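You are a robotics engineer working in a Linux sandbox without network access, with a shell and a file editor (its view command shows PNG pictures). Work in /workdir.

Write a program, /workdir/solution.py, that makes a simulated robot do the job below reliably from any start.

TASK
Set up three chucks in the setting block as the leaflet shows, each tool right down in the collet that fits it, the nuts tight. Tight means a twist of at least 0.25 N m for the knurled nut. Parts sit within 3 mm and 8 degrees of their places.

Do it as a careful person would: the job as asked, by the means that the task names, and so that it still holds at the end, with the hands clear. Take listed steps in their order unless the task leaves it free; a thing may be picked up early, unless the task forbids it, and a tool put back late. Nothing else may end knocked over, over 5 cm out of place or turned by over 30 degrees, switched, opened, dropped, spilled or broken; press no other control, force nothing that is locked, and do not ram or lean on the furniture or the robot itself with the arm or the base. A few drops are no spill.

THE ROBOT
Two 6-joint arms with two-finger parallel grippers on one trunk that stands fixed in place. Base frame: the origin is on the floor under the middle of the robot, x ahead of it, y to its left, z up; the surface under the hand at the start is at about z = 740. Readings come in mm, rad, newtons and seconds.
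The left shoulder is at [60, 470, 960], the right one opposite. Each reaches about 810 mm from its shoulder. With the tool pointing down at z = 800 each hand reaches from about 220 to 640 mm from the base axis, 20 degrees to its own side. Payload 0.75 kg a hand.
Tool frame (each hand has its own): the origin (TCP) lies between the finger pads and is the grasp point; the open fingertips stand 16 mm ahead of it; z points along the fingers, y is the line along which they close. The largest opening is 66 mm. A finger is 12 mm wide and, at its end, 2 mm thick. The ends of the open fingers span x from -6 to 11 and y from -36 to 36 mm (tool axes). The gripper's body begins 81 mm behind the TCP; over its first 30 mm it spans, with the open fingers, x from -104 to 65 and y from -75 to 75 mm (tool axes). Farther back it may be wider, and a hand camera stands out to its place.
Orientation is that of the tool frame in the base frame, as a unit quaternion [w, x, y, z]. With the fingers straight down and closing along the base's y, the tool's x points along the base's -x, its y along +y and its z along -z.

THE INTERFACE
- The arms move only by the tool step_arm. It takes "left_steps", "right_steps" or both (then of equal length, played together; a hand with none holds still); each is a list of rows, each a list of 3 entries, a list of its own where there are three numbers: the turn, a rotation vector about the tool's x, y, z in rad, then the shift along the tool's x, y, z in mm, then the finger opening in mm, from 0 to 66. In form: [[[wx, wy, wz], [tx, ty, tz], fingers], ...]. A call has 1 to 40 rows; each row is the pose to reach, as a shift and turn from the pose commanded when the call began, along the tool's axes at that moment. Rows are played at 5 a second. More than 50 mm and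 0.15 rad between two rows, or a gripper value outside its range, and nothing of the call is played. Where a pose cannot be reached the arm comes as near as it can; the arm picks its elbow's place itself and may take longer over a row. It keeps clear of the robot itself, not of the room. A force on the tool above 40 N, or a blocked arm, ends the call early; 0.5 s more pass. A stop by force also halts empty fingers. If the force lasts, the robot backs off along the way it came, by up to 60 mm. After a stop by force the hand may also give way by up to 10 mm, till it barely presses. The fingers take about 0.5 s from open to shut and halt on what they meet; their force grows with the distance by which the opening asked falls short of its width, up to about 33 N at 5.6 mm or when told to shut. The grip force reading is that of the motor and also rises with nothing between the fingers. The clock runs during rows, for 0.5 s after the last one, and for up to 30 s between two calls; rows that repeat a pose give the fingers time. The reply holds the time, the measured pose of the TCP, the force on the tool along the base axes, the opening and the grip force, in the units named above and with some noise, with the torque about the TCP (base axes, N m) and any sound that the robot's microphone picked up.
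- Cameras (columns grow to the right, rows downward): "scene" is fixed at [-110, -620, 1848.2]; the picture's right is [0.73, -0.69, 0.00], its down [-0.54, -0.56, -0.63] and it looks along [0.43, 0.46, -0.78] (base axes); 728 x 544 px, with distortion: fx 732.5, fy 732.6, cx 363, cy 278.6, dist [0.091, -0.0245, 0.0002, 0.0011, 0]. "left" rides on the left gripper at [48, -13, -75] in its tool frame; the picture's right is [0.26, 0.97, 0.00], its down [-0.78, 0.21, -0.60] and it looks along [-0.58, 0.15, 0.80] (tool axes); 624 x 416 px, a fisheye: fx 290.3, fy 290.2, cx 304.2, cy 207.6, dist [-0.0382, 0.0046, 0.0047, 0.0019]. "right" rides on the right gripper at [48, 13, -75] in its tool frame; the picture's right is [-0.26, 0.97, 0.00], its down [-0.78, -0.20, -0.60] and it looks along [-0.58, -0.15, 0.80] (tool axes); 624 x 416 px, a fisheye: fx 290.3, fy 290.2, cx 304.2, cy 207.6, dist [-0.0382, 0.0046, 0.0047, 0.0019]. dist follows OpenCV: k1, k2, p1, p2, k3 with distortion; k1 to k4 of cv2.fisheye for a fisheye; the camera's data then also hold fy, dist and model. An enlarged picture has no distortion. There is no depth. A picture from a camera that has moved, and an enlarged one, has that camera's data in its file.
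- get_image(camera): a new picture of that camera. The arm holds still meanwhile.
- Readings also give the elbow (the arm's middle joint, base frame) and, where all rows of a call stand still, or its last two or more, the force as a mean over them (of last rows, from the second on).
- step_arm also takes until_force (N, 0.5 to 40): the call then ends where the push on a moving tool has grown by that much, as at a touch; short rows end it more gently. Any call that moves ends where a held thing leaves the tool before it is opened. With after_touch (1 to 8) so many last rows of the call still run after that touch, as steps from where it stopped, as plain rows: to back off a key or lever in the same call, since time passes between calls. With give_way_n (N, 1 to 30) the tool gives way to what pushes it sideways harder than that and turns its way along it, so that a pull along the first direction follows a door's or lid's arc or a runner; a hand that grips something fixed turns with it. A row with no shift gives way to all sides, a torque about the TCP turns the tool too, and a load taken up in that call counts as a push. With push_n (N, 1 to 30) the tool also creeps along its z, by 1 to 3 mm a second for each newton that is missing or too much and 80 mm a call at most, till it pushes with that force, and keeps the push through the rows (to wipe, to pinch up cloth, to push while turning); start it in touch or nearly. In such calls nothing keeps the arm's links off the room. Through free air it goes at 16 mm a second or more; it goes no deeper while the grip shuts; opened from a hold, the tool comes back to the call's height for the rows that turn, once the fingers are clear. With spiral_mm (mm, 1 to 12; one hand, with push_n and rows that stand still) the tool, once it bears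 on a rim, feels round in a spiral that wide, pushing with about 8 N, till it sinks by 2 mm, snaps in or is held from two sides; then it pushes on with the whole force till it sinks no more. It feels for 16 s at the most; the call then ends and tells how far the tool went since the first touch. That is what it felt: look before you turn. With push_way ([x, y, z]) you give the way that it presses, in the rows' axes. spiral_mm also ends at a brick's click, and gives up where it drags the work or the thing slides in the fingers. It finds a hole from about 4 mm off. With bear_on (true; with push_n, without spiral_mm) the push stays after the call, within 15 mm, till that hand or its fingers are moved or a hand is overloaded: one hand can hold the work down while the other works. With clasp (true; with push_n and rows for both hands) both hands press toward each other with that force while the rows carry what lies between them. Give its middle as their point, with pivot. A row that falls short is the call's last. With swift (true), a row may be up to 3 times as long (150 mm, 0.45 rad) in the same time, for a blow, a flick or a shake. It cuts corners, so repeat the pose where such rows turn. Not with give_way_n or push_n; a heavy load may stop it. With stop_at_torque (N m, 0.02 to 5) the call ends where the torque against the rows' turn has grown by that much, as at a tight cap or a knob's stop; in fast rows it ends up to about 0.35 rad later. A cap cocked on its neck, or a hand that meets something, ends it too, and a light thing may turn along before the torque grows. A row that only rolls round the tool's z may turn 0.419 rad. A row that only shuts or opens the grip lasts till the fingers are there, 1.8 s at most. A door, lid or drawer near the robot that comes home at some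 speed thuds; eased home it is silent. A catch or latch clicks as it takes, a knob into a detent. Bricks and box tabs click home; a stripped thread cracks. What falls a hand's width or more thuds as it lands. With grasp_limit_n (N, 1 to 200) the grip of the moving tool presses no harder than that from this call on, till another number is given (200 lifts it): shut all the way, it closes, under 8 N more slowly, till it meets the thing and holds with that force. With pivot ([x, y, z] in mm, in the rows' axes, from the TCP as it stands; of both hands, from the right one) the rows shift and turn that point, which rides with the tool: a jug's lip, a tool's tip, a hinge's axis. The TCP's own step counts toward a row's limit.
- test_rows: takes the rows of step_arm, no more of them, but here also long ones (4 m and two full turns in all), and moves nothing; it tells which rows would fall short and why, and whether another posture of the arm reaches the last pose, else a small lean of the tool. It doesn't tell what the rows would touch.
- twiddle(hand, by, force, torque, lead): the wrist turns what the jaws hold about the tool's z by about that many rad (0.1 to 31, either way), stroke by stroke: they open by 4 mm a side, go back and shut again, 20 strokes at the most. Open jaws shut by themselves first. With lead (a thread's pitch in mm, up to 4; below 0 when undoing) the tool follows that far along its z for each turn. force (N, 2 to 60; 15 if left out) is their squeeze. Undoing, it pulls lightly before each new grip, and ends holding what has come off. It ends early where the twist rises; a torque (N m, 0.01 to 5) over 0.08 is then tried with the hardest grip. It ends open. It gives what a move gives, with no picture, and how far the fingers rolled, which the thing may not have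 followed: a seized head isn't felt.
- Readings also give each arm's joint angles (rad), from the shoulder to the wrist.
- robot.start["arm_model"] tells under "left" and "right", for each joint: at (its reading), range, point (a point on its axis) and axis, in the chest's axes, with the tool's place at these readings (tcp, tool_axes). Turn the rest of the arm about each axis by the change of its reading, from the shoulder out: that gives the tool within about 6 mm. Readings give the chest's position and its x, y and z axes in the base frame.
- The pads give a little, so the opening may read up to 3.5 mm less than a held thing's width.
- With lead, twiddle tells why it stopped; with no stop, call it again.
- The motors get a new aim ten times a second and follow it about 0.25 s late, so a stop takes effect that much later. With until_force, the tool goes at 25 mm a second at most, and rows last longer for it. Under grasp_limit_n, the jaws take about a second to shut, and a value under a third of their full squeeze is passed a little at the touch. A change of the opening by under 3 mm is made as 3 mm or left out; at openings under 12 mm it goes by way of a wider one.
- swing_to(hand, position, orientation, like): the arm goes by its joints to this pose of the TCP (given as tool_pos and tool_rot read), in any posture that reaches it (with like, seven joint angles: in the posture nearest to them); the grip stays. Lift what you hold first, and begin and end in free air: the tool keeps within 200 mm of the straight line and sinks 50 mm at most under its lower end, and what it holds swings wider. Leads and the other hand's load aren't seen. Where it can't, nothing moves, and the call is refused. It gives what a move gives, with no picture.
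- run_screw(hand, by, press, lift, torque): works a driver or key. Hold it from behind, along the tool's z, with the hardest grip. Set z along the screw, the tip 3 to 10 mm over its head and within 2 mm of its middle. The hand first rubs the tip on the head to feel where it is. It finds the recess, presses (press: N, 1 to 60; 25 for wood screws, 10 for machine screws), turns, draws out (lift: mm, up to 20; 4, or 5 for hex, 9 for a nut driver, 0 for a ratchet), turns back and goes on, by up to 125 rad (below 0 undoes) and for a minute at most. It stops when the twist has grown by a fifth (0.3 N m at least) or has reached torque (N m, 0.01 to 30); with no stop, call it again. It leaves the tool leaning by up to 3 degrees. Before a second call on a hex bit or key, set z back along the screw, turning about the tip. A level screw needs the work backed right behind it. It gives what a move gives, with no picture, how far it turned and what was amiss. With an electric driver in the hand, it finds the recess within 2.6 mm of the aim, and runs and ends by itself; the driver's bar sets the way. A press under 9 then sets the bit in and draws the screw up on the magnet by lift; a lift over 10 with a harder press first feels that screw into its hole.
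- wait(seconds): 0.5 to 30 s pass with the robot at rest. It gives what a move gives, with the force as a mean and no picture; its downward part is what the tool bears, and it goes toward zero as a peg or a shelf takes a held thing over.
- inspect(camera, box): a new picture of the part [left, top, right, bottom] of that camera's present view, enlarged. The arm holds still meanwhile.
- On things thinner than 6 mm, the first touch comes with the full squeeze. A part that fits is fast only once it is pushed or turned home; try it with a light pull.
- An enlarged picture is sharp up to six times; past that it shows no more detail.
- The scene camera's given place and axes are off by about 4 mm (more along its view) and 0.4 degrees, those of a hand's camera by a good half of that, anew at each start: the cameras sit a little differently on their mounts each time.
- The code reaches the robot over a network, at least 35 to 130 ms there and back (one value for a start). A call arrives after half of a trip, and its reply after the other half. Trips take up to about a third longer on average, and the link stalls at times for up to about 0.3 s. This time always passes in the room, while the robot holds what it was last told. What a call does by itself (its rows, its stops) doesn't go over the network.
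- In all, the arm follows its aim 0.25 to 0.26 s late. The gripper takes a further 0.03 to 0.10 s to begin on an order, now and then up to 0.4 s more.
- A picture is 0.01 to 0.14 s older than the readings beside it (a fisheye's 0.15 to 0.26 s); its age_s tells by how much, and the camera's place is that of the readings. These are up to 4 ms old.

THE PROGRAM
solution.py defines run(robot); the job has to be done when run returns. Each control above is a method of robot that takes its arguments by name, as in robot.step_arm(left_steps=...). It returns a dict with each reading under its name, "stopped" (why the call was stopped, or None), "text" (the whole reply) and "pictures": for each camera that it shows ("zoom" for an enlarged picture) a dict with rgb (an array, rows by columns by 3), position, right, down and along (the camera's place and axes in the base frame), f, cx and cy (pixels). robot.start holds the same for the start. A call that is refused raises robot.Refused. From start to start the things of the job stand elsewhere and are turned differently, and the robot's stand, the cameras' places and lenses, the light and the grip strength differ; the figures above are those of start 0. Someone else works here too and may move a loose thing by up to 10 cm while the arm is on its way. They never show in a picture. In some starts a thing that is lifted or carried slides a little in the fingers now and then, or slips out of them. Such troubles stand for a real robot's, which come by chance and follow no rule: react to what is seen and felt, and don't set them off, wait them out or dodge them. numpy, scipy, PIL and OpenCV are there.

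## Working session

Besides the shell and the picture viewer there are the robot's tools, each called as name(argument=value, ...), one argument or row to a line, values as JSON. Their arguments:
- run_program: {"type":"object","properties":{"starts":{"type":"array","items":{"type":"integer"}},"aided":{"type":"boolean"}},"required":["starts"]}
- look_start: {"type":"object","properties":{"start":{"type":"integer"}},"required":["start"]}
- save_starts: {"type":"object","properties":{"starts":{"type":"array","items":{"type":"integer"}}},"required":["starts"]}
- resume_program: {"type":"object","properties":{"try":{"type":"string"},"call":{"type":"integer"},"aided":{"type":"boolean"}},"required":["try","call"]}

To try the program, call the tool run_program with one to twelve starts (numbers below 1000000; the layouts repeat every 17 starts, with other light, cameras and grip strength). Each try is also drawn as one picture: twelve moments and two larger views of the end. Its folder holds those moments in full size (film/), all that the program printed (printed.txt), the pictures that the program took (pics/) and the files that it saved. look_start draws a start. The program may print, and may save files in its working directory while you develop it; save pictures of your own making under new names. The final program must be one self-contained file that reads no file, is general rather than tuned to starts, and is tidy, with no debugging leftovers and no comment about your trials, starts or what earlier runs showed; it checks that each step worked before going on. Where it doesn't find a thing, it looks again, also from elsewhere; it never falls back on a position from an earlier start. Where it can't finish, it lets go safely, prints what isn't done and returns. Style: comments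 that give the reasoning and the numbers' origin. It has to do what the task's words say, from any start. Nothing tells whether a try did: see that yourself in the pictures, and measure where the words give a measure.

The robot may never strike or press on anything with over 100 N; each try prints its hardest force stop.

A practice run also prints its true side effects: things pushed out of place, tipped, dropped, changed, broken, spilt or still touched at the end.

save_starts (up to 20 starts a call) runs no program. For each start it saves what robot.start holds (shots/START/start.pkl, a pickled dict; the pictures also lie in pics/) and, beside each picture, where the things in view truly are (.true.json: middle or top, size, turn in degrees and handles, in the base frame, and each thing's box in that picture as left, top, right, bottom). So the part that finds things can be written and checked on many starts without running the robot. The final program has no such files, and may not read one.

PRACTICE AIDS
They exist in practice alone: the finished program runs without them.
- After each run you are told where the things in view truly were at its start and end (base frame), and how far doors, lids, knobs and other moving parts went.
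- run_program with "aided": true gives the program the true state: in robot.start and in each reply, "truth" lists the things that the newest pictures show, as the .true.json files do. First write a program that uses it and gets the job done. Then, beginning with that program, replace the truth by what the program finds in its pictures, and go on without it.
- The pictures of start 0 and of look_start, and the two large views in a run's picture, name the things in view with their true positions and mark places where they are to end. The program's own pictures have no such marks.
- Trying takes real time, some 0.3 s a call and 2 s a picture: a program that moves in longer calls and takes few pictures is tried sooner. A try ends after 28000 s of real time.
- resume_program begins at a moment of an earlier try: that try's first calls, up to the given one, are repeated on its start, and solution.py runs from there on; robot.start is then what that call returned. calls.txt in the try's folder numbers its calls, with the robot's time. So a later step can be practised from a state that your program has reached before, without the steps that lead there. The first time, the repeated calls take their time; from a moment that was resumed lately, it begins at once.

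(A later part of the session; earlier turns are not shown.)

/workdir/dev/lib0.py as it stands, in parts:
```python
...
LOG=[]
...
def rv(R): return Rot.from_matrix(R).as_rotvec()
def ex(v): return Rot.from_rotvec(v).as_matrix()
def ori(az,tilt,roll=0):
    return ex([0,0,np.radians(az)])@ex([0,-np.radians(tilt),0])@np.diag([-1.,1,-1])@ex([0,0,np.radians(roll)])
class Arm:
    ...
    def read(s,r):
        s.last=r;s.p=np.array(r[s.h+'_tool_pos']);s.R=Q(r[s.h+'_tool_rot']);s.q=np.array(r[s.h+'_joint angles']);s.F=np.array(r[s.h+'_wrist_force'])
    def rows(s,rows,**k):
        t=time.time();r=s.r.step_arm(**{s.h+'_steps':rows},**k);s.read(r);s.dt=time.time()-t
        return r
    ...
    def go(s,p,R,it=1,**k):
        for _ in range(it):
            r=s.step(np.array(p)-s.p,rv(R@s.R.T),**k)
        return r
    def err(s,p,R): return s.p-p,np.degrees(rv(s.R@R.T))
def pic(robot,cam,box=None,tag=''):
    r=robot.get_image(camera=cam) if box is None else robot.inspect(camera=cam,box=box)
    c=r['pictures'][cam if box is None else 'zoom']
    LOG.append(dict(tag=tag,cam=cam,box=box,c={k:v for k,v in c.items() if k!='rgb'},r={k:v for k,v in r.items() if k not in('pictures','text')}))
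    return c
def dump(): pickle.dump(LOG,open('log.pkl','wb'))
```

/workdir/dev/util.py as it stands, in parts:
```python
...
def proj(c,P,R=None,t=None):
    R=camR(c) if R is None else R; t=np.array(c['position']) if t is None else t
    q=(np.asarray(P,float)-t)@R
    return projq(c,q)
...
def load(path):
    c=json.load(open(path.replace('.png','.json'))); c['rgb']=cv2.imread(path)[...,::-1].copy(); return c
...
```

run_program(
  starts=[2],
)

```text
start 2: the program ran to its end; ended at 67 s after 87 calls; force stops 0; side effects: none; picture: runs/003_start2/film.png
truly, at the start (base frame, mm): chuck body middle [602.0, 43.0, 773.0], turned 144.0 degrees; small collet middle [458.0, 104.0, 760.0], turned 34.0 degrees; edge finder middle [543.0, -201.0, 790.0], turned -70.0 degrees; chuck body middle [597.0, 272.0, 773.0], turned -84.0 degrees; medium collet middle [330.0, 214.0, 760.0], turned 8.0 degrees; reamer middle [492.0, -220.0, 794.0], turned -70.0 degrees; chuck body middle [481.0, 266.0, 773.0], turned 106.0 degrees; large collet middle [436.0, 5.0, 760.0], turned -156.0 degrees; test bar middle [595.0, -182.0, 788.0], turned -70.0 degrees; knurled nut middle [325.0, 24.0, 752.0], turned -61.0 degrees; knurled nut middle [385.0, -61.0, 752.0], turned -94.0 degrees; knurled nut middle [373.0, -149.0, 752.0], turned 47.0 degrees; locking pin middle [400.0, 366.0, 764.0], turned -90.0 degrees; pin rest middle [400.0, 355.0, 752.0], turned -90.0 degrees; letter t type middle [367.0, 481.0, 767.0], turned -90.0 degrees; chuck block middle [525.0, 182.0, 755.0], turned -90.0 degrees
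truly, at the end (base frame, mm): chuck body middle [602.0, 43.0, 773.0], turned 144.0 degrees; small collet middle [458.0, 104.0, 760.0], turned 34.0 degrees; edge finder middle [543.0, -201.0, 790.0], turned -70.0 degrees; chuck body middle [597.0, 272.0, 773.0], turned -84.0 degrees; medium collet middle [330.0, 214.0, 760.0], turned 8.0 degrees; reamer middle [492.0, -220.0, 794.0], turned -70.0 degrees; chuck body middle [481.0, 266.0, 773.0], turned 106.0 degrees; large collet middle [436.0, 5.0, 760.0], turned -156.0 degrees; test bar middle [595.0, -182.0, 788.0], turned -70.0 degrees; knurled nut middle [325.0, 24.0, 752.0], turned -61.0 degrees; knurled nut middle [385.0, -61.0, 752.0], turned -94.0 degrees; knurled nut middle [373.0, -149.0, 752.0], turned 47.0 degrees; tool block middle [543.0, -201.0, 757.0], turned -70.0 degrees; leaflet middle [799.0, -24.0, 873.0], turned -85.0 degrees; letter t type middle [367.0, 481.0, 767.0], turned -90.0 degrees; locking pin middle [400.0, 366.0, 764.0], turned -90.0 degrees
 -10.1] [-0.5  0.1  0.2] [ 2.2  1.6 -0.4] 0.49
1 1 [ 0.1 -0.1  0.2] [ 2.8 -2.3 -9.9] [-0.5  0.1  0.3] [ 0.5  0.6 -0.8] 0.79
1 1 [ 0.1 -0.3  0.1] [ 2.9 -2.6 -9.8] [-0.6  0.1  0.1] [ 0.4 -0.4 -0.1] 0.47
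1 1 [-0.2 -0.2 -0.1] [ 2.7 -2.8 -9.9] [-0.6  0.2  0.2] [-0.5 -1.1 -0.3] 0.46
1 1 [0.2 0.1 0.4] [ 2.9 -2.7 -9.5] [-0.6  0.2  0. ] [-1.2 -1.7 -1.6] 0.44
1 1 [ 0.2 -0.1  0.2] [ 3.1 -2.8 -9.3] [-0.6  0.2 -0.1] [-1.2 -1.  -0.9] 0.34
1 1 [1.4 1.3 2.3] [ 4.5 -1.5 -7. ] [-0.3 -0.1 -0. ] [-1.5 -1.5 -0.5] 0.35
1 -4 [-0.4  0.5  0.1] [ 4.1 -1.  -6.9] [-0.2  0.1 -0.2] [1.6 0.7 0. ] 0.31
2 1 [-0.5 -0.3 -0.2] [ 3.6 -1.3 -7.1] [-0.2  0.1 -0.2] [2.8 2.5 0. ] 0.70
2 1 [-0.1  0.   0. ] [ 3.5 -1.3 -7.1] [-0.2  0.1 -0.1] [-0.2  0.2 -0.7] 0.39
2 1 [-0.3 -0.3 -0.2] [ 3.2 -1.6 -7.3] [-0.3  0.2 -0.1] [ 1.   1.1 -1.6] 0.31
2 1 [-0.3  0.  -0.5] [ 2.9 -1.6 -7.8] [-0.5  0.4 -0. ] [-0.2  0.  -1.1] 0.32
2 1 [-0.2 -0.1  0.1] [ 2.7 -1.7 -7.7] [-0.5  0.4 -0. ] [-0.6 -0.1 -1.6] 0.35
2 1 [0.  0.  0.1] [ 2.7 -1.7 -7.6] [-0.5  0.5 -0.1] [ 0.9  0.9 -1. ] 0.32
2 -1 [0.  0.  0.2] [ 2.7 -1.7 -7.4] [-0.5  0.5 -0.1] [ 0.3  0.5 -0.8] 0.31
2 -1 [ 0.  -0.4  0.2] [ 2.7 -2.1 -7.2] [-0.5  0.4 -0. ] [ 2.2  1.1 -0.8] 0.86
2 -1 [0.2 0.1 0.2] [ 2.9 -2.  -7. ] [-0.5  0.4 -0. ] [ 0.5  0.9 -0.4] 0.40
2 -1 [0.2 0.2 0.3] [ 3.1 -1.8 -6.7] [-0.4  0.3 -0. ] [-0.4 -0.3  0. ] 0.38
2 -1 [0.3 0.5 0.4] [ 3.4 -1.3 -6.3] [-0.3  0.2  0. ] [ 0.8  1.1 -0.1] 0.39
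2 -1 [0.1 0.  0.1] [ 3.5 -1.3 -6.2] [-0.3  0.2  0. ] [ 1.1  0.1 -0.5] 0.34
2 -1 [0.3 0.2 0.3] [ 3.8 -1.1 -5.9] [-0.2 -0.  -0. ] [0.5 0.3 0.1] 0.30
2 -1 [0.3 0.4 0.4] [ 4.1 -0.7 -5.5] [-0.1 -0.1  0. ] [0.9 0.6 1.1] 0.37
2 -1 [0.6 0.4 0.4] [ 4.7 -0.3 -5.1] [-0.  -0.2  0. ] [ 1.5  1.  -0.6] 0.74
2 -1 [0.4 0.3 0.3] [ 5.1  0.  -4.8] [ 0.2 -0.4 -0.1] [0.6 0.5 0. ] 0.35
2 1 [0. 0. 0.] [ 5.1  0.  -4.8] [ 0.2 -0.4 -0.1] [-0.6 -0.4 -0.4] 0.30
2 1 [-0.3 -0.3 -0.3] [ 4.8 -0.3 -5.1] [-0.  -0.3  0. ] [-0.5 -0.3 -0.4] 0.31
2 1 [-0.3 -0.2 -0.3] [ 4.5 -0.5 -5.4] [-0.  -0.2  0. ] [-0.1  0.2 -0.2] 0.30
2 1 [-0.5 -0.2 -0.5] [ 4.  -0.7 -5.9] [-0.1 -0.1  0. ] [ 0.   0.4 -0.8] 0.41
2 1 [-0.2 -0.2 -0.1] [ 3.8 -0.9 -6. ] [-0.2 -0.  -0. ] [-0.3  0.5 -0.4] 0.30
2 1 [-0.2 -0.3 -0.1] [ 3.6 -1.2 -6.1] [-0.4  0.  -0. ] [ 1.8  1.4 -0.4] 0.71
2 1 [-0.2 -0.4 -0.2] [ 3.4 -1.6 -6.3] [-0.4  0.  -0. ] [ 0.3  0.5 -2.3] 0.30
2 1 [-0.5 -0.3 -0.3] [ 2.9 -1.9 -6.6] [-0.6  0.2  0. ] [ 1.  -0.3 -1.4] 0.31
2 -4 [0.8 0.6 0.8] [ 3.7 -1.3 -5.8] [-0.3 -0.1 -0. ] [ 0.9  0.7 -0.5] 0.34
1.039557933807373
1.8956735134124756
```

```bash
cd /workdir; ls runs; d=$(ls -d runs/* | tail -1); cat $d/printed.txt; ls $d $d/pics
```

```text
002_start2
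003_start2
it 0 [-2.6 -0.1  4. ] [ 0.2  0.3 -0.2] [1.4 1.8 1.1] 0.7991487979888916 3.3 []
it 1 [-2.   0.2  1. ] [0.2 0.1 0. ] [-2.  -1.3  1. ] 0.30186033248901367 4.1 []
it 2 [-0.7  1.  -1.7] [0.  0.2 0.2] [-2.8 -1.9  0. ] 0.32361817359924316 4.8 []
it 3 [ 0.2  1.6 -0.9] [-0.1  0.1  0.2] [-2.9 -2.4 -0.1] 0.3084433078765869 5.5 []
clock: 5.5
left_tool_pos: [330.0, 398.0, 1050.2]
left_tool_rot: [0.0, -0.004, 1.0, 0.0]
left_wrist_force: [2.8, -1.5, 1.3]
left_ft_torque: [0.02, 0.0, 0.08]
left_finger_gap: 65.9
left_finger_force: 0.1
left_joint angles: [0.26, -0.262, 0.0, 1.883, 0.002, 1.52, 0.265]
left_elbow: [40.7, 475.1, 1264.9]
right_tool_pos: [520.2, -108.4, 899.1]
right_tool_rot: [0.283, -0.312, 0.901, 0.098]
right_wrist_force: [-2.9, -2.4, -0.1]
right_ft_torque: [0.01, -0.04, -0.05]
right_finger_gap: 65.9
right_finger_force: 0.0
right_joint angles: [0.665, 0.517, 0.0, 1.497, 0.003, 0.518, -0.005]
right_elbow: [216.9, -347.0, 1191.1]
right joints allow a turn about the tool's z of: [2.967, -2.967]
chest position: [0.0, 0.1, 960.0]
chest axes: [[1.0, 0.0, 0.0], [0.0, 1.0, 0.0], [0.0, 0.0, 1.0]]
wait [ 0.5  1.6 -0.7] [-0.  -0.   0.2] [-2.7 -2.   1.2]
wait [ 0.8  1.7 -0.6] [-0.  -0.   0.2] [-3.2 -2.4  0.7]
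wait [ 1.   1.7 -0.6] [-0.  -0.   0.2] [-2.4 -1.6 -0.4]
0 1 [ 0.8 -1.1 -0.3] [ 1.8  0.6 -0.9] [-0.  -0.   0.2] [-3.2 -1.5  0.3] 0.31
0 1 [ 0.6 -0.3 -1.3] [ 2.4  0.3 -2.2] [-0.1  0.1  0.2] [-2.8 -2.2 -1.1] 0.68
0 1 [ 1.  -0.3  0.7] [ 3.4  0.  -1.5] [-0.1  0.1  0.2] [-3.9 -2.1  0.2] 0.37
0 1 [ 1.8  0.8 -0.5] [ 5.2  0.8 -2. ] [0.  0.1 0.2] [-3.5 -2.2  0.7] 0.39
0 1 [0.2 0.1 0.4] [ 5.4  0.9 -1.6] [0.  0.1 0.2] [-3.9 -2.2 -0.2] 0.31
0 1 [ 1.9  0.3 -0.9] [ 7.3  1.2 -2.5] [0.  0.2 0.2] [-3.4 -1.9 -0.2] 0.31
0 -1 [0.1 0.  0. ] [ 7.4  1.2 -2.5] [0.  0.2 0.2] [-1.8 -0.3  0.5] 0.40
0 -1 [0.3 0.  0.1] [ 7.7  1.2 -2.4] [-0.1  0.1  0.2] [0.9 1.1 0.6] 0.33
0 -1 [ 0.  -0.1 -0.1] [ 7.7  1.1 -2.5] [-0.1  0.1  0.2] [1.5 0.8 1.6] 0.69
0 -1 [-1.3 -1.  -1.9] [ 6.4  0.1 -4.4] [-0.1  0.2  0.2] [2.2 1.4 0.3] 0.33
0 -1 [-0.1 -0.6 -1. ] [ 6.3 -0.5 -5.4] [-0.3  0.2  0.2] [ 1.6  1.2 -0.2] 0.39
0 -1 [-0.5 -0.5 -1. ] [ 5.8 -1.  -6.4] [-0.3  0.2  0.1] [ 3.3  1.3 -0.1] 0.30
0 -1 [-1.1 -1.2 -2.3] [ 4.7 -2.2 -8.7] [-0.5  0.4  0.1] [ 2.9  1.7 -0.8] 0.42
0 -1 [ 0.  -0.2  0. ] [ 4.7 -2.4 -8.7] [-0.5  0.4 -0. ] [ 2.3  0.7 -1.8] 0.44
0 -1 [0.  0.1 0. ] [ 4.7 -2.3 -8.7] [-0.5  0.4 -0. ] [ 1.7  1.1 -0.3] 0.32
0 -1 [-1.3 -1.3 -2.9] [  3.4  -3.6 -11.6] [-0.7  0.4 -0.2] [ 2.9  1.9 -0.8] 0.83
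0 1 [-0.9  0.7 -0.7] [  2.5  -2.9 -12.3] [-0.7  0.2 -0.1] [ 3.4  1.8 -1.7] 0.44
0 1 [-0.1  0.   0.1] [  2.4  -2.9 -12.2] [-0.7  0.2 -0.1] [1.7 1.3 0.4] 0.31
0 1 [-0.2  0.1  0.3] [  2.2  -2.8 -11.9] [-0.6  0.4 -0.2] [-1.5 -0.6 -0.8] 0.46
0 1 [0.3 0.1 0.1] [  2.5  -2.7 -11.8] [-0.6  0.5 -0.1] [-0.3  0.1 -1.2] 0.41
0 1 [0.2 0.3 0.4] [  2.7  -2.4 -11.4] [-0.5  0.4 -0. ] [-1.6 -1.  -0.8] 0.34
0 1 [0.7 0.8 1.9] [ 3.4 -1.6 -9.5] [-0.4  0.2 -0.1] [-2.  -1.  -0.6] 0.39
0 1 [0.  0.  0.2] [ 3.4 -1.6 -9.3] [-0.4  0.2 -0.1] [-1.9 -2.1 -1.5] 0.81
0 1 [1.1 0.9 2.4] [ 4.5 -0.7 -6.9] [-0.3  0.1 -0. ] [-2.9 -0.4  0.4] 0.45
0 -4 [-0.2 -0.5 -1.3] [ 4.3 -1.2 -8.2] [-0.4  0.   0.1] [ 2.7  2.2 -0.4] 0.34
1 1 [-0.1 -0.1 -0.1] [ 4.2 -1.3 -8.3] [-0.4  0.   0.1] [-0.5  0.7 -0.3] 0.32
1 1 [0.  0.1 0.1] [ 4.2 -1.2 -8.2] [-0.4  0.   0.1] [ 0.9  0.2 -0.4] 0.32
1 1 [ 0.1 -0.1  0.1] [ 4.3 -1.3 -8.1] [-0.4  0.   0.1] [-0.3 -1.3 -0.1] 0.34
1 1 [0.2 0.5 1. ] [ 4.5 -0.8 -7.1] [-0.3 -0.1 -0.2] [-1.7 -1.8 -0.1] 0.37
1 1 [0.2 0.5 0.9] [ 4.7 -0.3 -6.2] [-0.3 -0.2 -0.2] [-2.6 -2.3  0.2] 0.69
1 1 [0.4 1.  1. ] [ 5.1  0.7 -5.2] [-0.3 -0.2 -0.2] [-1.2 -1.6 -0.7] 0.30
1 -1 [-0.4  0.7  0.1] [ 4.7  1.4 -5.1] [-0.3 -0.2 -0.2] [-0.7 -2.4  0.2] 0.33
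1 -1 [0.  0.1 0.1] [ 4.7  1.5 -5. ] [-0.3 -0.2 -0.2] [-1.1 -1.3  0.7] 0.30
1 -1 [-0.2  0.2  0. ] [ 4.5  1.7 -5. ] [-0.2 -0.1 -0.1] [-0.5 -0.6 -0.6] 0.33
1 -1 [0.  0.1 0.1] [ 4.5  1.8 -4.9] [-0.1 -0.1 -0.2] [0.1 1.3 0.1] 0.32
1 -1 [-0.2  0.4 -0.2] [ 4.3  2.2 -5.1] [-0.  -0.2  0. ] [ 1.8  1.9 -0.4] 0.31
1 -1 [-1.  -0.8 -1.4] [ 3.3  1.4 -6.5] [-0.2 -0.  -0. ] [ 2.5  2.2 -0.2] 0.63
1 -1 [-0.4 -0.2 -0.8] [ 2.9  1.2 -7.3] [-0.2 -0.   0.1] [ 2.8  2.4 -0.6] 0.34
1 -1 [-0.1  0.   0. ] [ 2.8  1.2 -7.3] [-0.1 -0.   0.2] [ 2.6  2.1 -0.4] 0.32
1 -1 [ 0.4 -1.7 -0.8] [ 3.2 -0.5 -8.1] [-0.3  0.1  0.1] [ 2.2  3.3 -0.6] 0.31
1 -1 [-0.6 -1.4 -2. ] [  2.6  -1.9 -10.1] [-0.5  0.1  0.2] [3.  2.  0.4] 0.32
1 1 [ 0.  -0.1  0. ] [  2.6  -2.  -10.1] [-0.4  0.1  0.1] [ 1.6  1.7 -0.5] 0.32
1 1 [ 0.1 -0.2  0. ] [  2.7  -2.2 -10.1] [-0.5  0.1  0.2] [ 2.2  1.6 -0.4] 0.49
1 1 [ 0.1 -0.1  0.2] [ 2.8 -2.3 -9.9] [-0.5  0.1  0.3] [ 0.5  0.6 -0.8] 0.79
1 1 [ 0.1 -0.3  0.1] [ 2.9 -2.6 -9.8] [-0.6  0.1  0.1] [ 0.4 -0.4 -0.1] 0.47
1 1 [-0.2 -0.2 -0.1] [ 2.7 -2.8 -9.9] [-0.6  0.2  0.2] [-0.5 -1.1 -0.3] 0.46
1 1 [0.2 0.1 0.4] [ 2.9 -2.7 -9.5] [-0.6  0.2  0. ] [-1.2 -1.7 -1.6] 0.44
1 1 [ 0.2 -0.1  0.2] [ 3.1 -2.8 -9.3] [-0.6  0.2 -0.1] [-1.2 -1.  -0.9] 0.34
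1 1 [1.4 1.3 2.3] [ 4.5 -1.5 -7. ] [-0.3 -0.1 -0. ] [-1.5 -1.5 -0.5] 0.35
1 -4 [-0.4  0.5  0.1] [ 4.1 -1.  -6.9] [-0.2  0.1 -0.2] [1.6 0.7 0. ] 0.31
2 1 [-0.5 -0.3 -0.2] [ 3.6 -1.3 -7.1] [-0.2  0.1 -0.2] [2.8 2.5 0. ] 0.70
2 1 [-0.1  0.   0. ] [ 3.5 -1.3 -7.1] [-0.2  0.1 -0.1] [-0.2  0.2 -0.7] 0.39
2 1 [-0.3 -0.3 -0.2] [ 3.2 -1.6 -7.3] [-0.3  0.2 -0.1] [ 1.   1.1 -1.6] 0.31
2 1 [-0.3  0.  -0.5] [ 2.9 -1.6 -7.8] [-0.5  0.4 -0. ] [-0.2  0.  -1.1] 0.32
2 1 [-0.2 -0.1  0.1] [ 2.7 -1.7 -7.7] [-0.5  0.4 -0. ] [-0.6 -0.1 -1.6] 0.35
2 1 [0.  0.  0.1] [ 2.7 -1.7 -7.6] [-0.5  0.5 -0.1] [ 0.9  0.9 -1. ] 0.32
2 -1 [0.  0.  0.2] [ 2.7 -1.7 -7.4] [-0.5  0.5 -0.1] [ 0.3  0.5 -0.8] 0.31
2 -1 [ 0.  -0.4  0.2] [ 2.7 -2.1 -7.2] [-0.5  0.4 -0. ] [ 2.2  1.1 -0.8] 0.86
2 -1 [0.2 0.1 0.2] [ 2.9 -2.  -7. ] [-0.5  0.4 -0. ] [ 0.5  0.9 -0.4] 0.40
2 -1 [0.2 0.2 0.3] [ 3.1 -1.8 -6.7] [-0.4  0.3 -0. ] [-0.4 -0.3  0. ] 0.38
2 -1 [0.3 0.5 0.4] [ 3.4 -1.3 -6.3] [-0.3  0.2  0. ] [ 0.8  1.1 -0.1] 0.39
2 -1 [0.1 0.  0.1] [ 3.5 -1.3 -6.2] [-0.3  0.2  0. ] [ 1.1  0.1 -0.5] 0.34
2 -1 [0.3 0.2 0.3] [ 3.8 -1.1 -5.9] [-0.2 -0.  -0. ] [0.5 0.3 0.1] 0.30
2 -1 [0.3 0.4 0.4] [ 4.1 -0.7 -5.5] [-0.1 -0.1  0. ] [0.9 0.6 1.1] 0.37
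2 -1 [0.6 0.4 0.4] [ 4.7 -0.3 -5.1] [-0.  -0.2  0. ] [ 1.5  1.  -0.6] 0.74
2 -1 [0.4 0.3 0.3] [ 5.1  0.  -4.8] [ 0.2 -0.4 -0.1] [0.6 0.5 0. ] 0.35
2 1 [0. 0. 0.] [ 5.1  0.  -4.8] [ 0.2 -0.4 -0.1] [-0.6 -0.4 -0.4] 0.30
2 1 [-0.3 -0.3 -0.3] [ 4.8 -0.3 -5.1] [-0.  -0.3  0. ] [-0.5 -0.3 -0.4] 0.31
2 1 [-0.3 -0.2 -0.3] [ 4.5 -0.5 -5.4] [-0.  -0.2  0. ] [-0.1  0.2 -0.2] 0.30
2 1 [-0.5 -0.2 -0.5] [ 4.  -0.7 -5.9] [-0.1 -0.1  0. ] [ 0.   0.4 -0.8] 0.41
2 1 [-0.2 -0.2 -0.1] [ 3.8 -0.9 -6. ] [-0.2 -0.  -0. ] [-0.3  0.5 -0.4] 0.30
2 1 [-0.2 -0.3 -0.1] [ 3.6 -1.2 -6.1] [-0.4  0.  -0. ] [ 1.8  1.4 -0.4] 0.71
2 1 [-0.2 -0.4 -0.2] [ 3.4 -1.6 -6.3] [-0.4  0.  -0. ] [ 0.3  0.5 -2.3] 0.30
2 1 [-0.5 -0.3 -0.3] [ 2.9 -1.9 -6.6] [-0.6  0.2  0. ] [ 1.  -0.3 -1.4] 0.31
2 -4 [0.8 0.6 0.8] [ 3.7 -1.3 -5.8] [-0.3 -0.1 -0. ] [ 0.9  0.7 -0.5] 0.34
1.039557933807373
1.8956735134124756
runs/003_start2:
calls.txt
film
film.png
log.pkl
pics
printed.txt
solution.py

runs/003_start2/pics:
000_left.json
000_left.png
000_right.json
000_right.png
000_scene.json
000_scene.png
096_right.json
096_right.png
097_zoom.json
097_zoom.png
098_scene.json
098_scene.png
099_zoom.json
099_zoom.png
```

```bash
cd /workdir; cat > dev/mont.py <<'E'
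import sys
from PIL import Image
def mont(files,out='/tmp/m.png',cols=2,scale=1.0):
    ims=[Image.open(f).convert('RGB') if isinstance(f,str) else Image.fromarray(f) for f in files]
    ims=[i.resize((int(i.width*scale),int(i.height*scale)),Image.LANCZOS) if scale!=1 else i for i in ims]
    w=max(i.width for i in ims);h=max(i.height for i in ims)
    W=Image.new('RGB',(w*cols,h*((len(ims)+cols-1)//cols)))
    for k,i in enumerate(ims):W.paste(i,(w*(k%cols),h*(k//cols)))
    W.save(out)
if __name__=='__main__': mont(sys.argv[3:],cols=int(sys.argv[1]),scale=float(sys.argv[2]))
E
python3 dev/mont.py 2 1 runs/003_start2/pics/09*.png; cat runs/003_start2/pics/097_zoom.json runs/003_start2/pics/096_right.json
```

```text
{"position": [451.9, -151.3, 928.5], "right": [-0.4293, 0.892, 0.1414], "down": [0.3571, 0.0238, 0.9337], "along": [0.8296, 0.4514, -0.3287], "f": 595.7, "cx": 251.0, "cy": 440.4, "age_s": 0.229}{"position": [451.9, -151.4, 928.5], "right": [-0.4293, 0.892, 0.1414], "down": [0.3571, 0.0239, 0.9337], "along": [0.8296, 0.4514, -0.3288], "f": 290.3, "cx": 304.2, "cy": 207.6, "fy": 290.2, "dist": [-0.0382, 0.0046, 0.0047, 0.0019], "model": "fisheye", "age_s": 0.235}
```

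View /tmp/m.png

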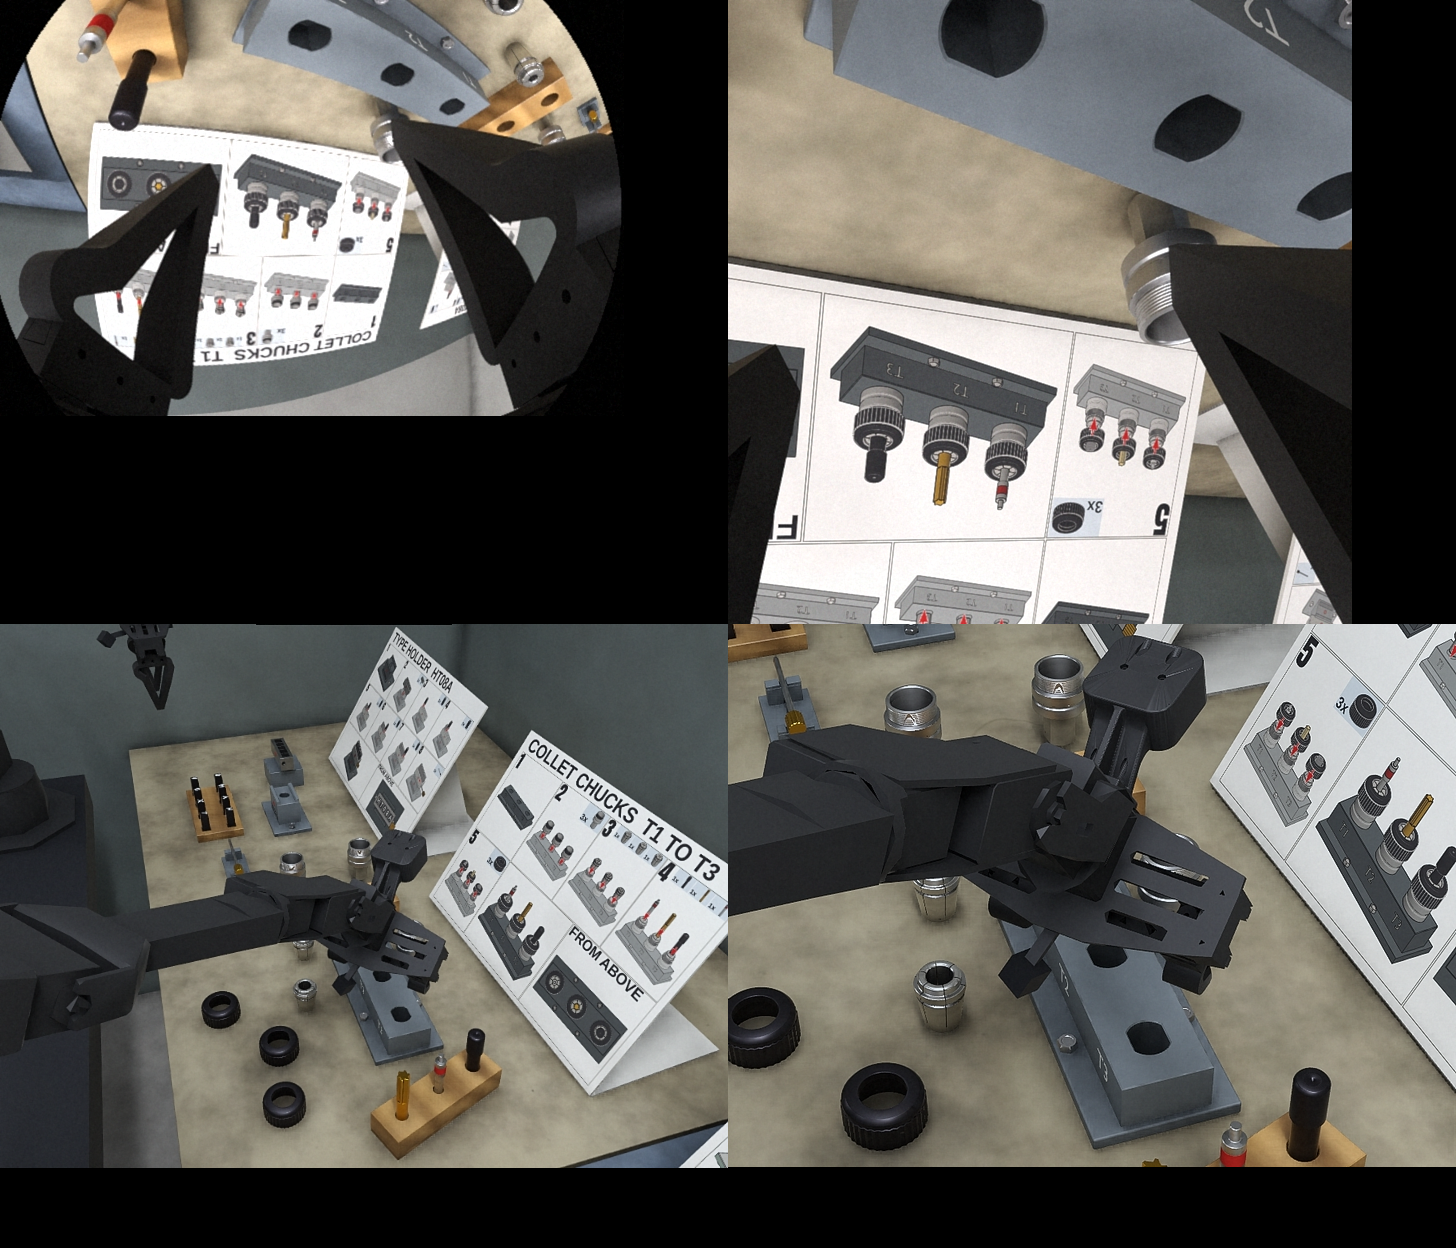

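```bash
cd /workdir; sed -n '/^def camR/,/^def corners/p' dev/util.py | head -n -1 >> dev/lib0.py; cat >> dev/lib0.py <<'E'
def zoom_at(robot,cam,c,P,mm,tag=''):
    P=np.array(P,float);u=proj(c,P);d=np.linalg.norm(P-c['position']);h=mm*c['f']/d
    H,W=c['rgb'].shape[:2]
    return pic(robot,cam,[int(max(0,u[0]-h)),int(max(0,u[1]-h)),int(min(W,u[0]+h)),int(min(H,u[1]+h))],tag)
E
cat dev/lib0.py > solution.py; cat >> solution.py <<'E'
def run(robot):
    a=Arm(robot,'right');l=Arm(robot,'left')
    l.go([330,430,1050],ori(0,0)); a.go([300,-480,1050],ori(0,0))
    r=robot.get_image(camera='scene');c=r['pictures']['scene']
    T=[t for t in r['truth']['things']] if isinstance(r['truth'],dict) else r['truth']
    for t in T:
        if any(w in t['name'] for w in ['body','collet','nut','finder','reamer','test bar']):
            z=zoom_at(robot,'scene',c,t['centre'],55,t['name']);LOG[-1]['t']=t
    dump()
E
```

```text
(no output)
```

run_program(
  starts=[6,13],
  aided=true,
)

```text
start 6: the program ran to its end; ended at 5 s after 15 calls; force stops 0; side effects: none; picture: runs/004_start6/film.png
truly, at the start (base frame, mm): chuck body middle [392.0, 222.0, 773.0], turned -91.0 degrees; small collet middle [315.0, -17.0, 760.0], turned -91.0 degrees; edge finder middle [532.0, -220.0, 790.0], turned -92.0 degrees; chuck body middle [620.0, -104.0, 773.0], turned -65.0 degrees; medium collet middle [329.0, 128.0, 760.0], turned 48.0 degrees; reamer middle [477.0, -218.0, 794.0], turned -92.0 degrees; chuck body middle [631.0, 70.0, 760.0], turned 26.0 degrees; large collet middle [486.0, 62.0, 760.0], turned -178.0 degrees; test bar middle [587.0, -222.0, 788.0], turned -92.0 degrees; knurled nut middle [383.0, -84.0, 752.0], turned 25.0 degrees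; knurled nut middle [360.0, -210.0, 752.0], turned 176.0 degrees; knurled nut middle [360.0, -304.0, 752.0], turned -7.0 degrees; locking pin middle [400.0, 316.0, 764.0], turned -90.0 degrees; pin rest middle [400.0, 305.0, 752.0], turned -90.0 degrees; chuck block middle [549.0, 166.0, 755.0], turned -91.0 degrees; letter t type middle [367.0, 431.0, 767.0], turned -90.0 degrees
truly, at the end (base frame, mm): chuck body middle [392.0, 222.0, 773.0], turned -91.0 degrees; small collet middle [315.0, -17.0, 760.0], turned -91.0 degrees; edge finder middle [532.0, -220.0, 790.0], turned -92.0 degrees; chuck body middle [620.0, -104.0, 773.0], turned -65.0 degrees; medium collet middle [329.0, 128.0, 760.0], turned 48.0 degrees; reamer middle [477.0, -218.0, 794.0], turned -92.0 degrees; chuck body middle [631.0, 70.0, 760.0], turned 26.0 degrees; large collet middle [486.0, 62.0, 760.0], turned -178.0 degrees; test bar middle [587.0, -222.0, 788.0], turned -92.0 degrees; knurled nut middle [383.0, -84.0, 752.0], turned 25.0 degrees; knurled nut middle [360.0, -210.0, 752.0], turned 176.0 degrees; knurled nut middle [360.0, -304.0, 752.0], turned -7.0 degrees; letter t type middle [367.0, 431.0, 767.0], turned -90.0 degrees; letter x type middle [367.0, 477.0, 767.0], turned -90.0 degrees; letter h type middle [413.0, 431.0, 767.0], turned -90.0 degrees; letter a type middle [413.0, 477.0, 767.0], turned -90.0 degrees

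start 13: the program ran to its end; ended at 5 s after 15 calls; force stops 0; side effects: none; picture: runs/004_start13/film.png
truly, at the start (base frame, mm): chuck body middle [363.0, 193.0, 773.0], turned -77.0 degrees; small collet middle [525.0, 115.0, 760.0], turned -9.0 degrees; edge finder middle [538.0, -233.0, 790.0], turned -102.0 degrees; chuck body middle [570.0, 275.0, 773.0], turned 43.0 degrees; medium collet middle [315.0, 21.0, 760.0], turned 101.0 degrees; reamer middle [484.0, -221.0, 794.0], turned -102.0 degrees; chuck body middle [616.0, -40.0, 773.0], turned 153.0 degrees; large collet middle [393.0, 64.0, 760.0], turned 2.0 degrees; test bar middle [592.0, -244.0, 788.0], turned -102.0 degrees; knurled nut middle [395.0, -4.0, 752.0], turned -82.0 degrees; knurled nut middle [366.0, -98.0, 752.0], turned -113.0 degrees; knurled nut middle [374.0, -230.0, 752.0], turned 89.0 degrees; locking pin middle [400.0, 366.0, 764.0], turned -90.0 degrees; pin rest middle [400.0, 355.0, 752.0], turned -90.0 degrees; chuck block middle [525.0, 182.0, 755.0], turned -90.0 degrees; letter t type middle [367.0, 481.0, 767.0], turned -90.0 degrees
truly, at the end (base frame, mm): chuck body middle [363.0, 193.0, 773.0], turned -77.0 degrees; small collet middle [525.0, 115.0, 760.0], turned -9.0 degrees; edge finder middle [538.0, -233.0, 790.0], turned -102.0 degrees; chuck body middle [570.0, 275.0, 773.0], turned 43.0 degrees; medium collet middle [315.0, 21.0, 760.0], turned 101.0 degrees; reamer middle [484.0, -221.0, 794.0], turned -102.0 degrees; chuck body middle [616.0, -40.0, 773.0], turned 153.0 degrees; large collet middle [393.0, 64.0, 760.0], turned 2.0 degrees; test bar middle [592.0, -244.0, 788.0], turned -102.0 degrees; knurled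 nut middle [395.0, -4.0, 752.0], turned -82.0 degrees; knurled nut middle [366.0, -98.0, 752.0], turned -113.0 degrees; knurled nut middle [374.0, -230.0, 752.0], turned 89.0 degrees; letter t type middle [367.0, 481.0, 767.0], turned -90.0 degrees; letter h type middle [413.0, 481.0, 767.0], turned -90.0 degrees; letter x type middle [367.0, 527.0, 767.0], turned -90.0 degrees; locking pin middle [400.0, 366.0, 764.0], turned -90.0 degrees
```

```bash
cd /workdir; python3 - <<'E'
import sys,glob;sys.path.insert(0,'dev')
from util import *
from mont import mont
o=[]
for d in ['runs/004_start6','runs/004_start13']:
    L=pickle.load(open(d+'/log.pkl','rb'));f=sorted(glob.glob(d+'/pics/*zoom.png'))
    for l,p in zip(L,f):
        print(d,p[-12:],l['tag'],l['t']['centre'],l['t']['yaw'],l['c']['f'])
        im=cv2.imread(p)[...,::-1];o.append(im[:,100:-100].copy())
mont([o[i] for i in (0,3,6,1,4,7,2,5,8,9,15,18)],cols=4,scale=.9)
E
```

```text
runs/004_start6 004_zoom.png chuck body [392.0, 222.0, 773.0] -91.0 5715.1
runs/004_start6 005_zoom.png small collet [315.0, -17.0, 760.0] -91.0 4728.7
runs/004_start6 006_zoom.png edge finder [532.0, -220.0, 790.0] -92.0 4235.3
runs/004_start6 007_zoom.png chuck body [620.0, -104.0, 773.0] -65.0 4801.2
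runs/004_start6 008_zoom.png medium collet [329.0, 128.0, 760.0] 48.0 5212.3
runs/004_start6 009_zoom.png reamer [477.0, -218.0, 794.0] -92.0 4139.3
runs/004_start6 010_zoom.png chuck body [631.0, 70.0, 760.0] 26.0 5452.1
runs/004_start6 011_zoom.png large collet [486.0, 62.0, 760.0] -178.0 5133.0
runs/004_start6 012_zoom.png test bar [587.0, -222.0, 788.0] -92.0 4340.1
runs/004_start6 013_zoom.png knurled nut [383.0, -84.0, 752.0] 25.0 4556.7
runs/004_start6 014_zoom.png knurled nut [360.0, -210.0, 752.0] 176.0 4170.8
runs/004_start6 015_zoom.png knurled nut [360.0, -304.0, 752.0] -7.0 3942.0
runs/004_start13 004_zoom.png chuck body [363.0, 193.0, 773.0] -77.0 5177.8
runs/004_start13 005_zoom.png small collet [525.0, 115.0, 760.0] -9.0 5030.0
runs/004_start13 006_zoom.png edge finder [538.0, -233.0, 790.0] -102.0 3800.8
runs/004_start13 007_zoom.png chuck body [570.0, 275.0, 773.0] 43.0 5701.2
runs/004_start13 008_zoom.png medium collet [315.0, 21.0, 760.0] 101.0 4509.8
runs/004_start13 009_zoom.png reamer [484.0, -221.0, 794.0] -102.0 3717.3
runs/004_start13 010_zoom.png chuck body [616.0, -40.0, 773.0] 153.0 4573.2
runs/004_start13 011_zoom.png large collet [393.0, 64.0, 760.0] 2.0 4684.7
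runs/004_start13 012_zoom.png test bar [592.0, -244.0, 788.0] -102.0 3842.2
runs/004_start13 013_zoom.png knurled nut [395.0, -4.0, 752.0] -82.0 4452.9
runs/004_start13 014_zoom.png knurled nut [366.0, -98.0, 752.0] -113.0 4155.4
runs/004_start13 015_zoom.png knurled nut [374.0, -230.0, 752.0] 89.0 3811.1
```

View /tmp/m.png

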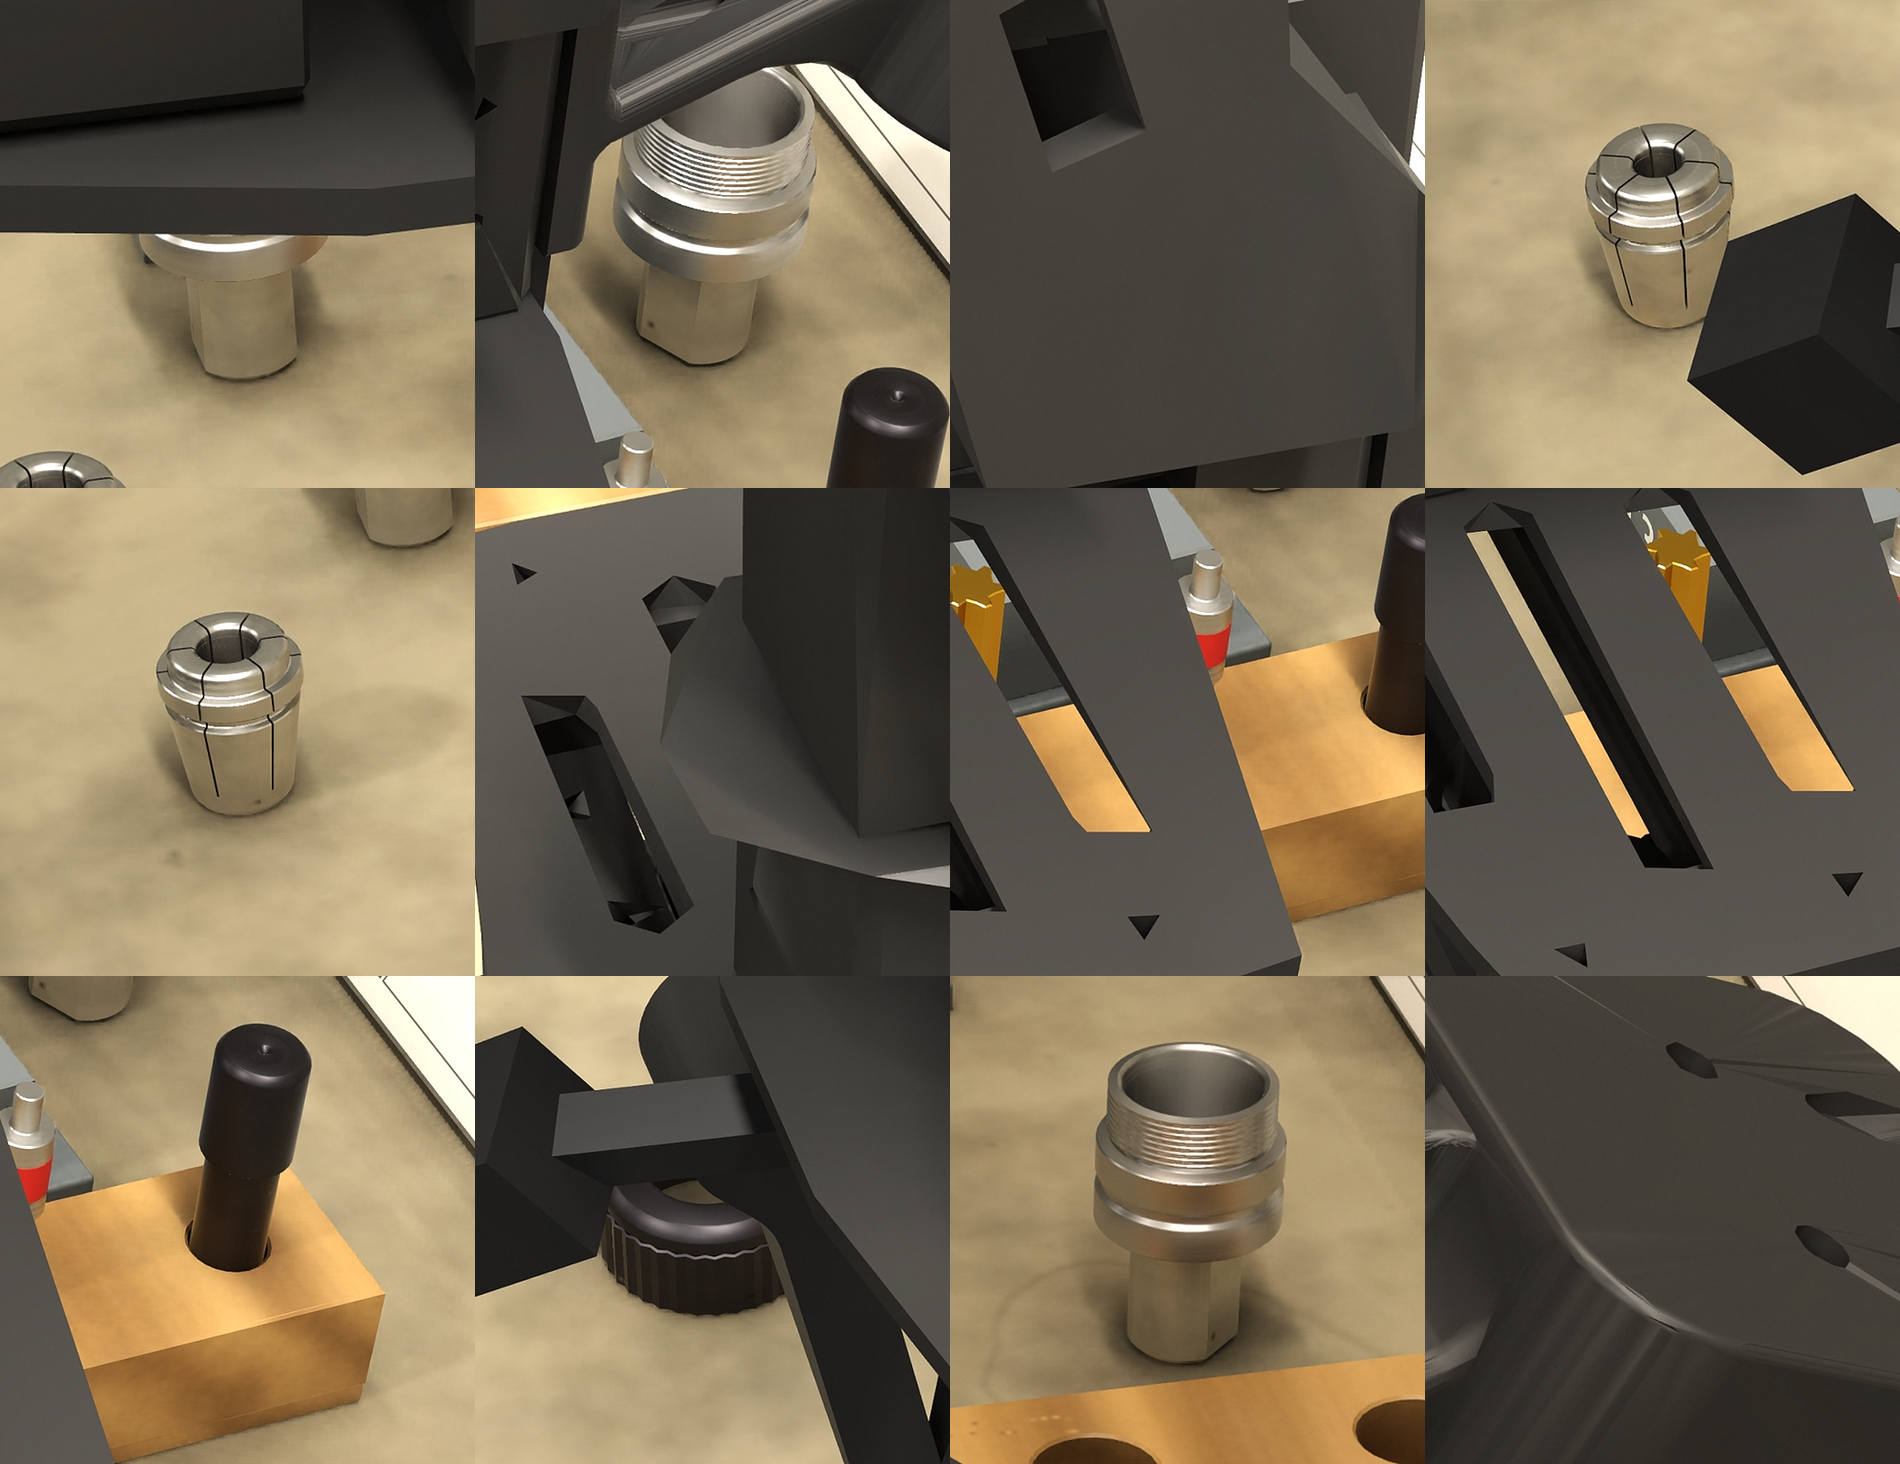

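```bash
cd /workdir; cat >> dev/lib0.py <<'E'
L1,L2,L3,BEND=305.85,300.,199.8,np.arctan2(300,59.55)
def rx(a):return ex([a,0,0])
def ry(a):return ex([0,a,0])
def rz(a):return ex([0,0,a])
CT=np.array([[0,0,1],[0,1,0],[-1,0,0.]])
SH={'left':np.array([60,470,960.]),'right':np.array([60,-470,960.])}
def fk(h,q):
    e1=BEND-q[1];e2=np.pi/2-q[1]-q[2]
    W=SH[h]+rz(q[0])@np.array([L1*np.cos(e1)+L2*np.cos(e2),0,L1*np.sin(e1)+L2*np.sin(e2)])
    R=rz(q[0])@ry(-e2)@rx(q[3])@ry(q[4])@rx(q[5])@CT
    return W+L3*R[:,2],R
def ik(h,p,R):
    w=p-L3*R[:,2]-SH[h];d=np.linalg.norm(w)
    if d>L1+L2-1:return None
    az=np.arctan2(w[1],w[0]);el=np.arcsin(w[2]/d)
    e1=el+np.arccos((L1*L1+d*d-L2*L2)/(2*L1*d));e2=el-np.arccos((L2*L2+d*d-L1*L1)/(2*L2*d))
    M=(rz(az)@ry(-e2)).T@R@CT.T
    q1=BEND-e1
    return np.array([az,q1,np.pi/2-q1-e2,np.arctan2(M[1,0],-M[2,0]),np.arccos(M[0,0]),np.arctan2(M[0,1],M[0,2])])
def canon(h,q):
    q=np.array(q)[[0,1,3,4,5,6]];return q*([-1,1,1,-1,1,-1] if h=='left' else 1)
class JArm(Arm):
    def swing(s,p,R):
        q=Rot.from_matrix(R).as_quat()
        r=s.r.swing_to(hand=s.h,position=list(map(float,p)),orientation=list(map(float,q[[3,0,1,2]])));s.read(r);s.cp=np.array(p,float);s.cR=R;return r
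    def poses(s,P,gap=None,**k):
        if gap is not None:s.gap=gap
        r=s.rows([[list(map(float,rv(s.cR.T@R))),list(map(float,s.cR.T@(p-s.cp))),s.gap] for p,R in P],**k)
        s.cp,s.cR=P[-1];return r
    def joints(s,Qs,**k): return s.poses([fk(s.h,q) for q in Qs],**k)
    @property
    def qi(s): return ik(s.h,s.p,s.R)
    @property
    def qr(s): return canon(s.h,s.q)
E
cat dev/lib0.py > solution.py; cat >> solution.py <<'E'
def run(robot):
    a=JArm(robot,'right');l=JArm(robot,'left')
    for x in (a,l): print(fk(x.h,x.qr)[0]-x.p,1000*(x.qi-x.qr))
    l.go([330,430,1050],ori(0,0))
    p=np.array([520,-110,920.]);R=ori(38,35)
    r=a.swing(p,R);print(r['text'][-300:],*a.err(p,R))
    q0=ik('right',p,R);D=[]
    for j in range(6):
        A=[.03,.03,.03,.05,.05,.05][j]
        for u in list(np.linspace(0,1,6)[1:])+list(np.linspace(1,-1,17)[1:])+list(np.linspace(-1,1,17)[1:])+[.5,0]:
            q=q0.copy();q[j]+=A*u;r=a.joints([q]*2)
            D.append((j,q-q0,a.qr-q0,a.qi-q0,a.F,r['right_ft_torque'],r['clock']))
    pickle.dump(D,open('joints.pkl','wb'))
E
```

```text
(no output)
```

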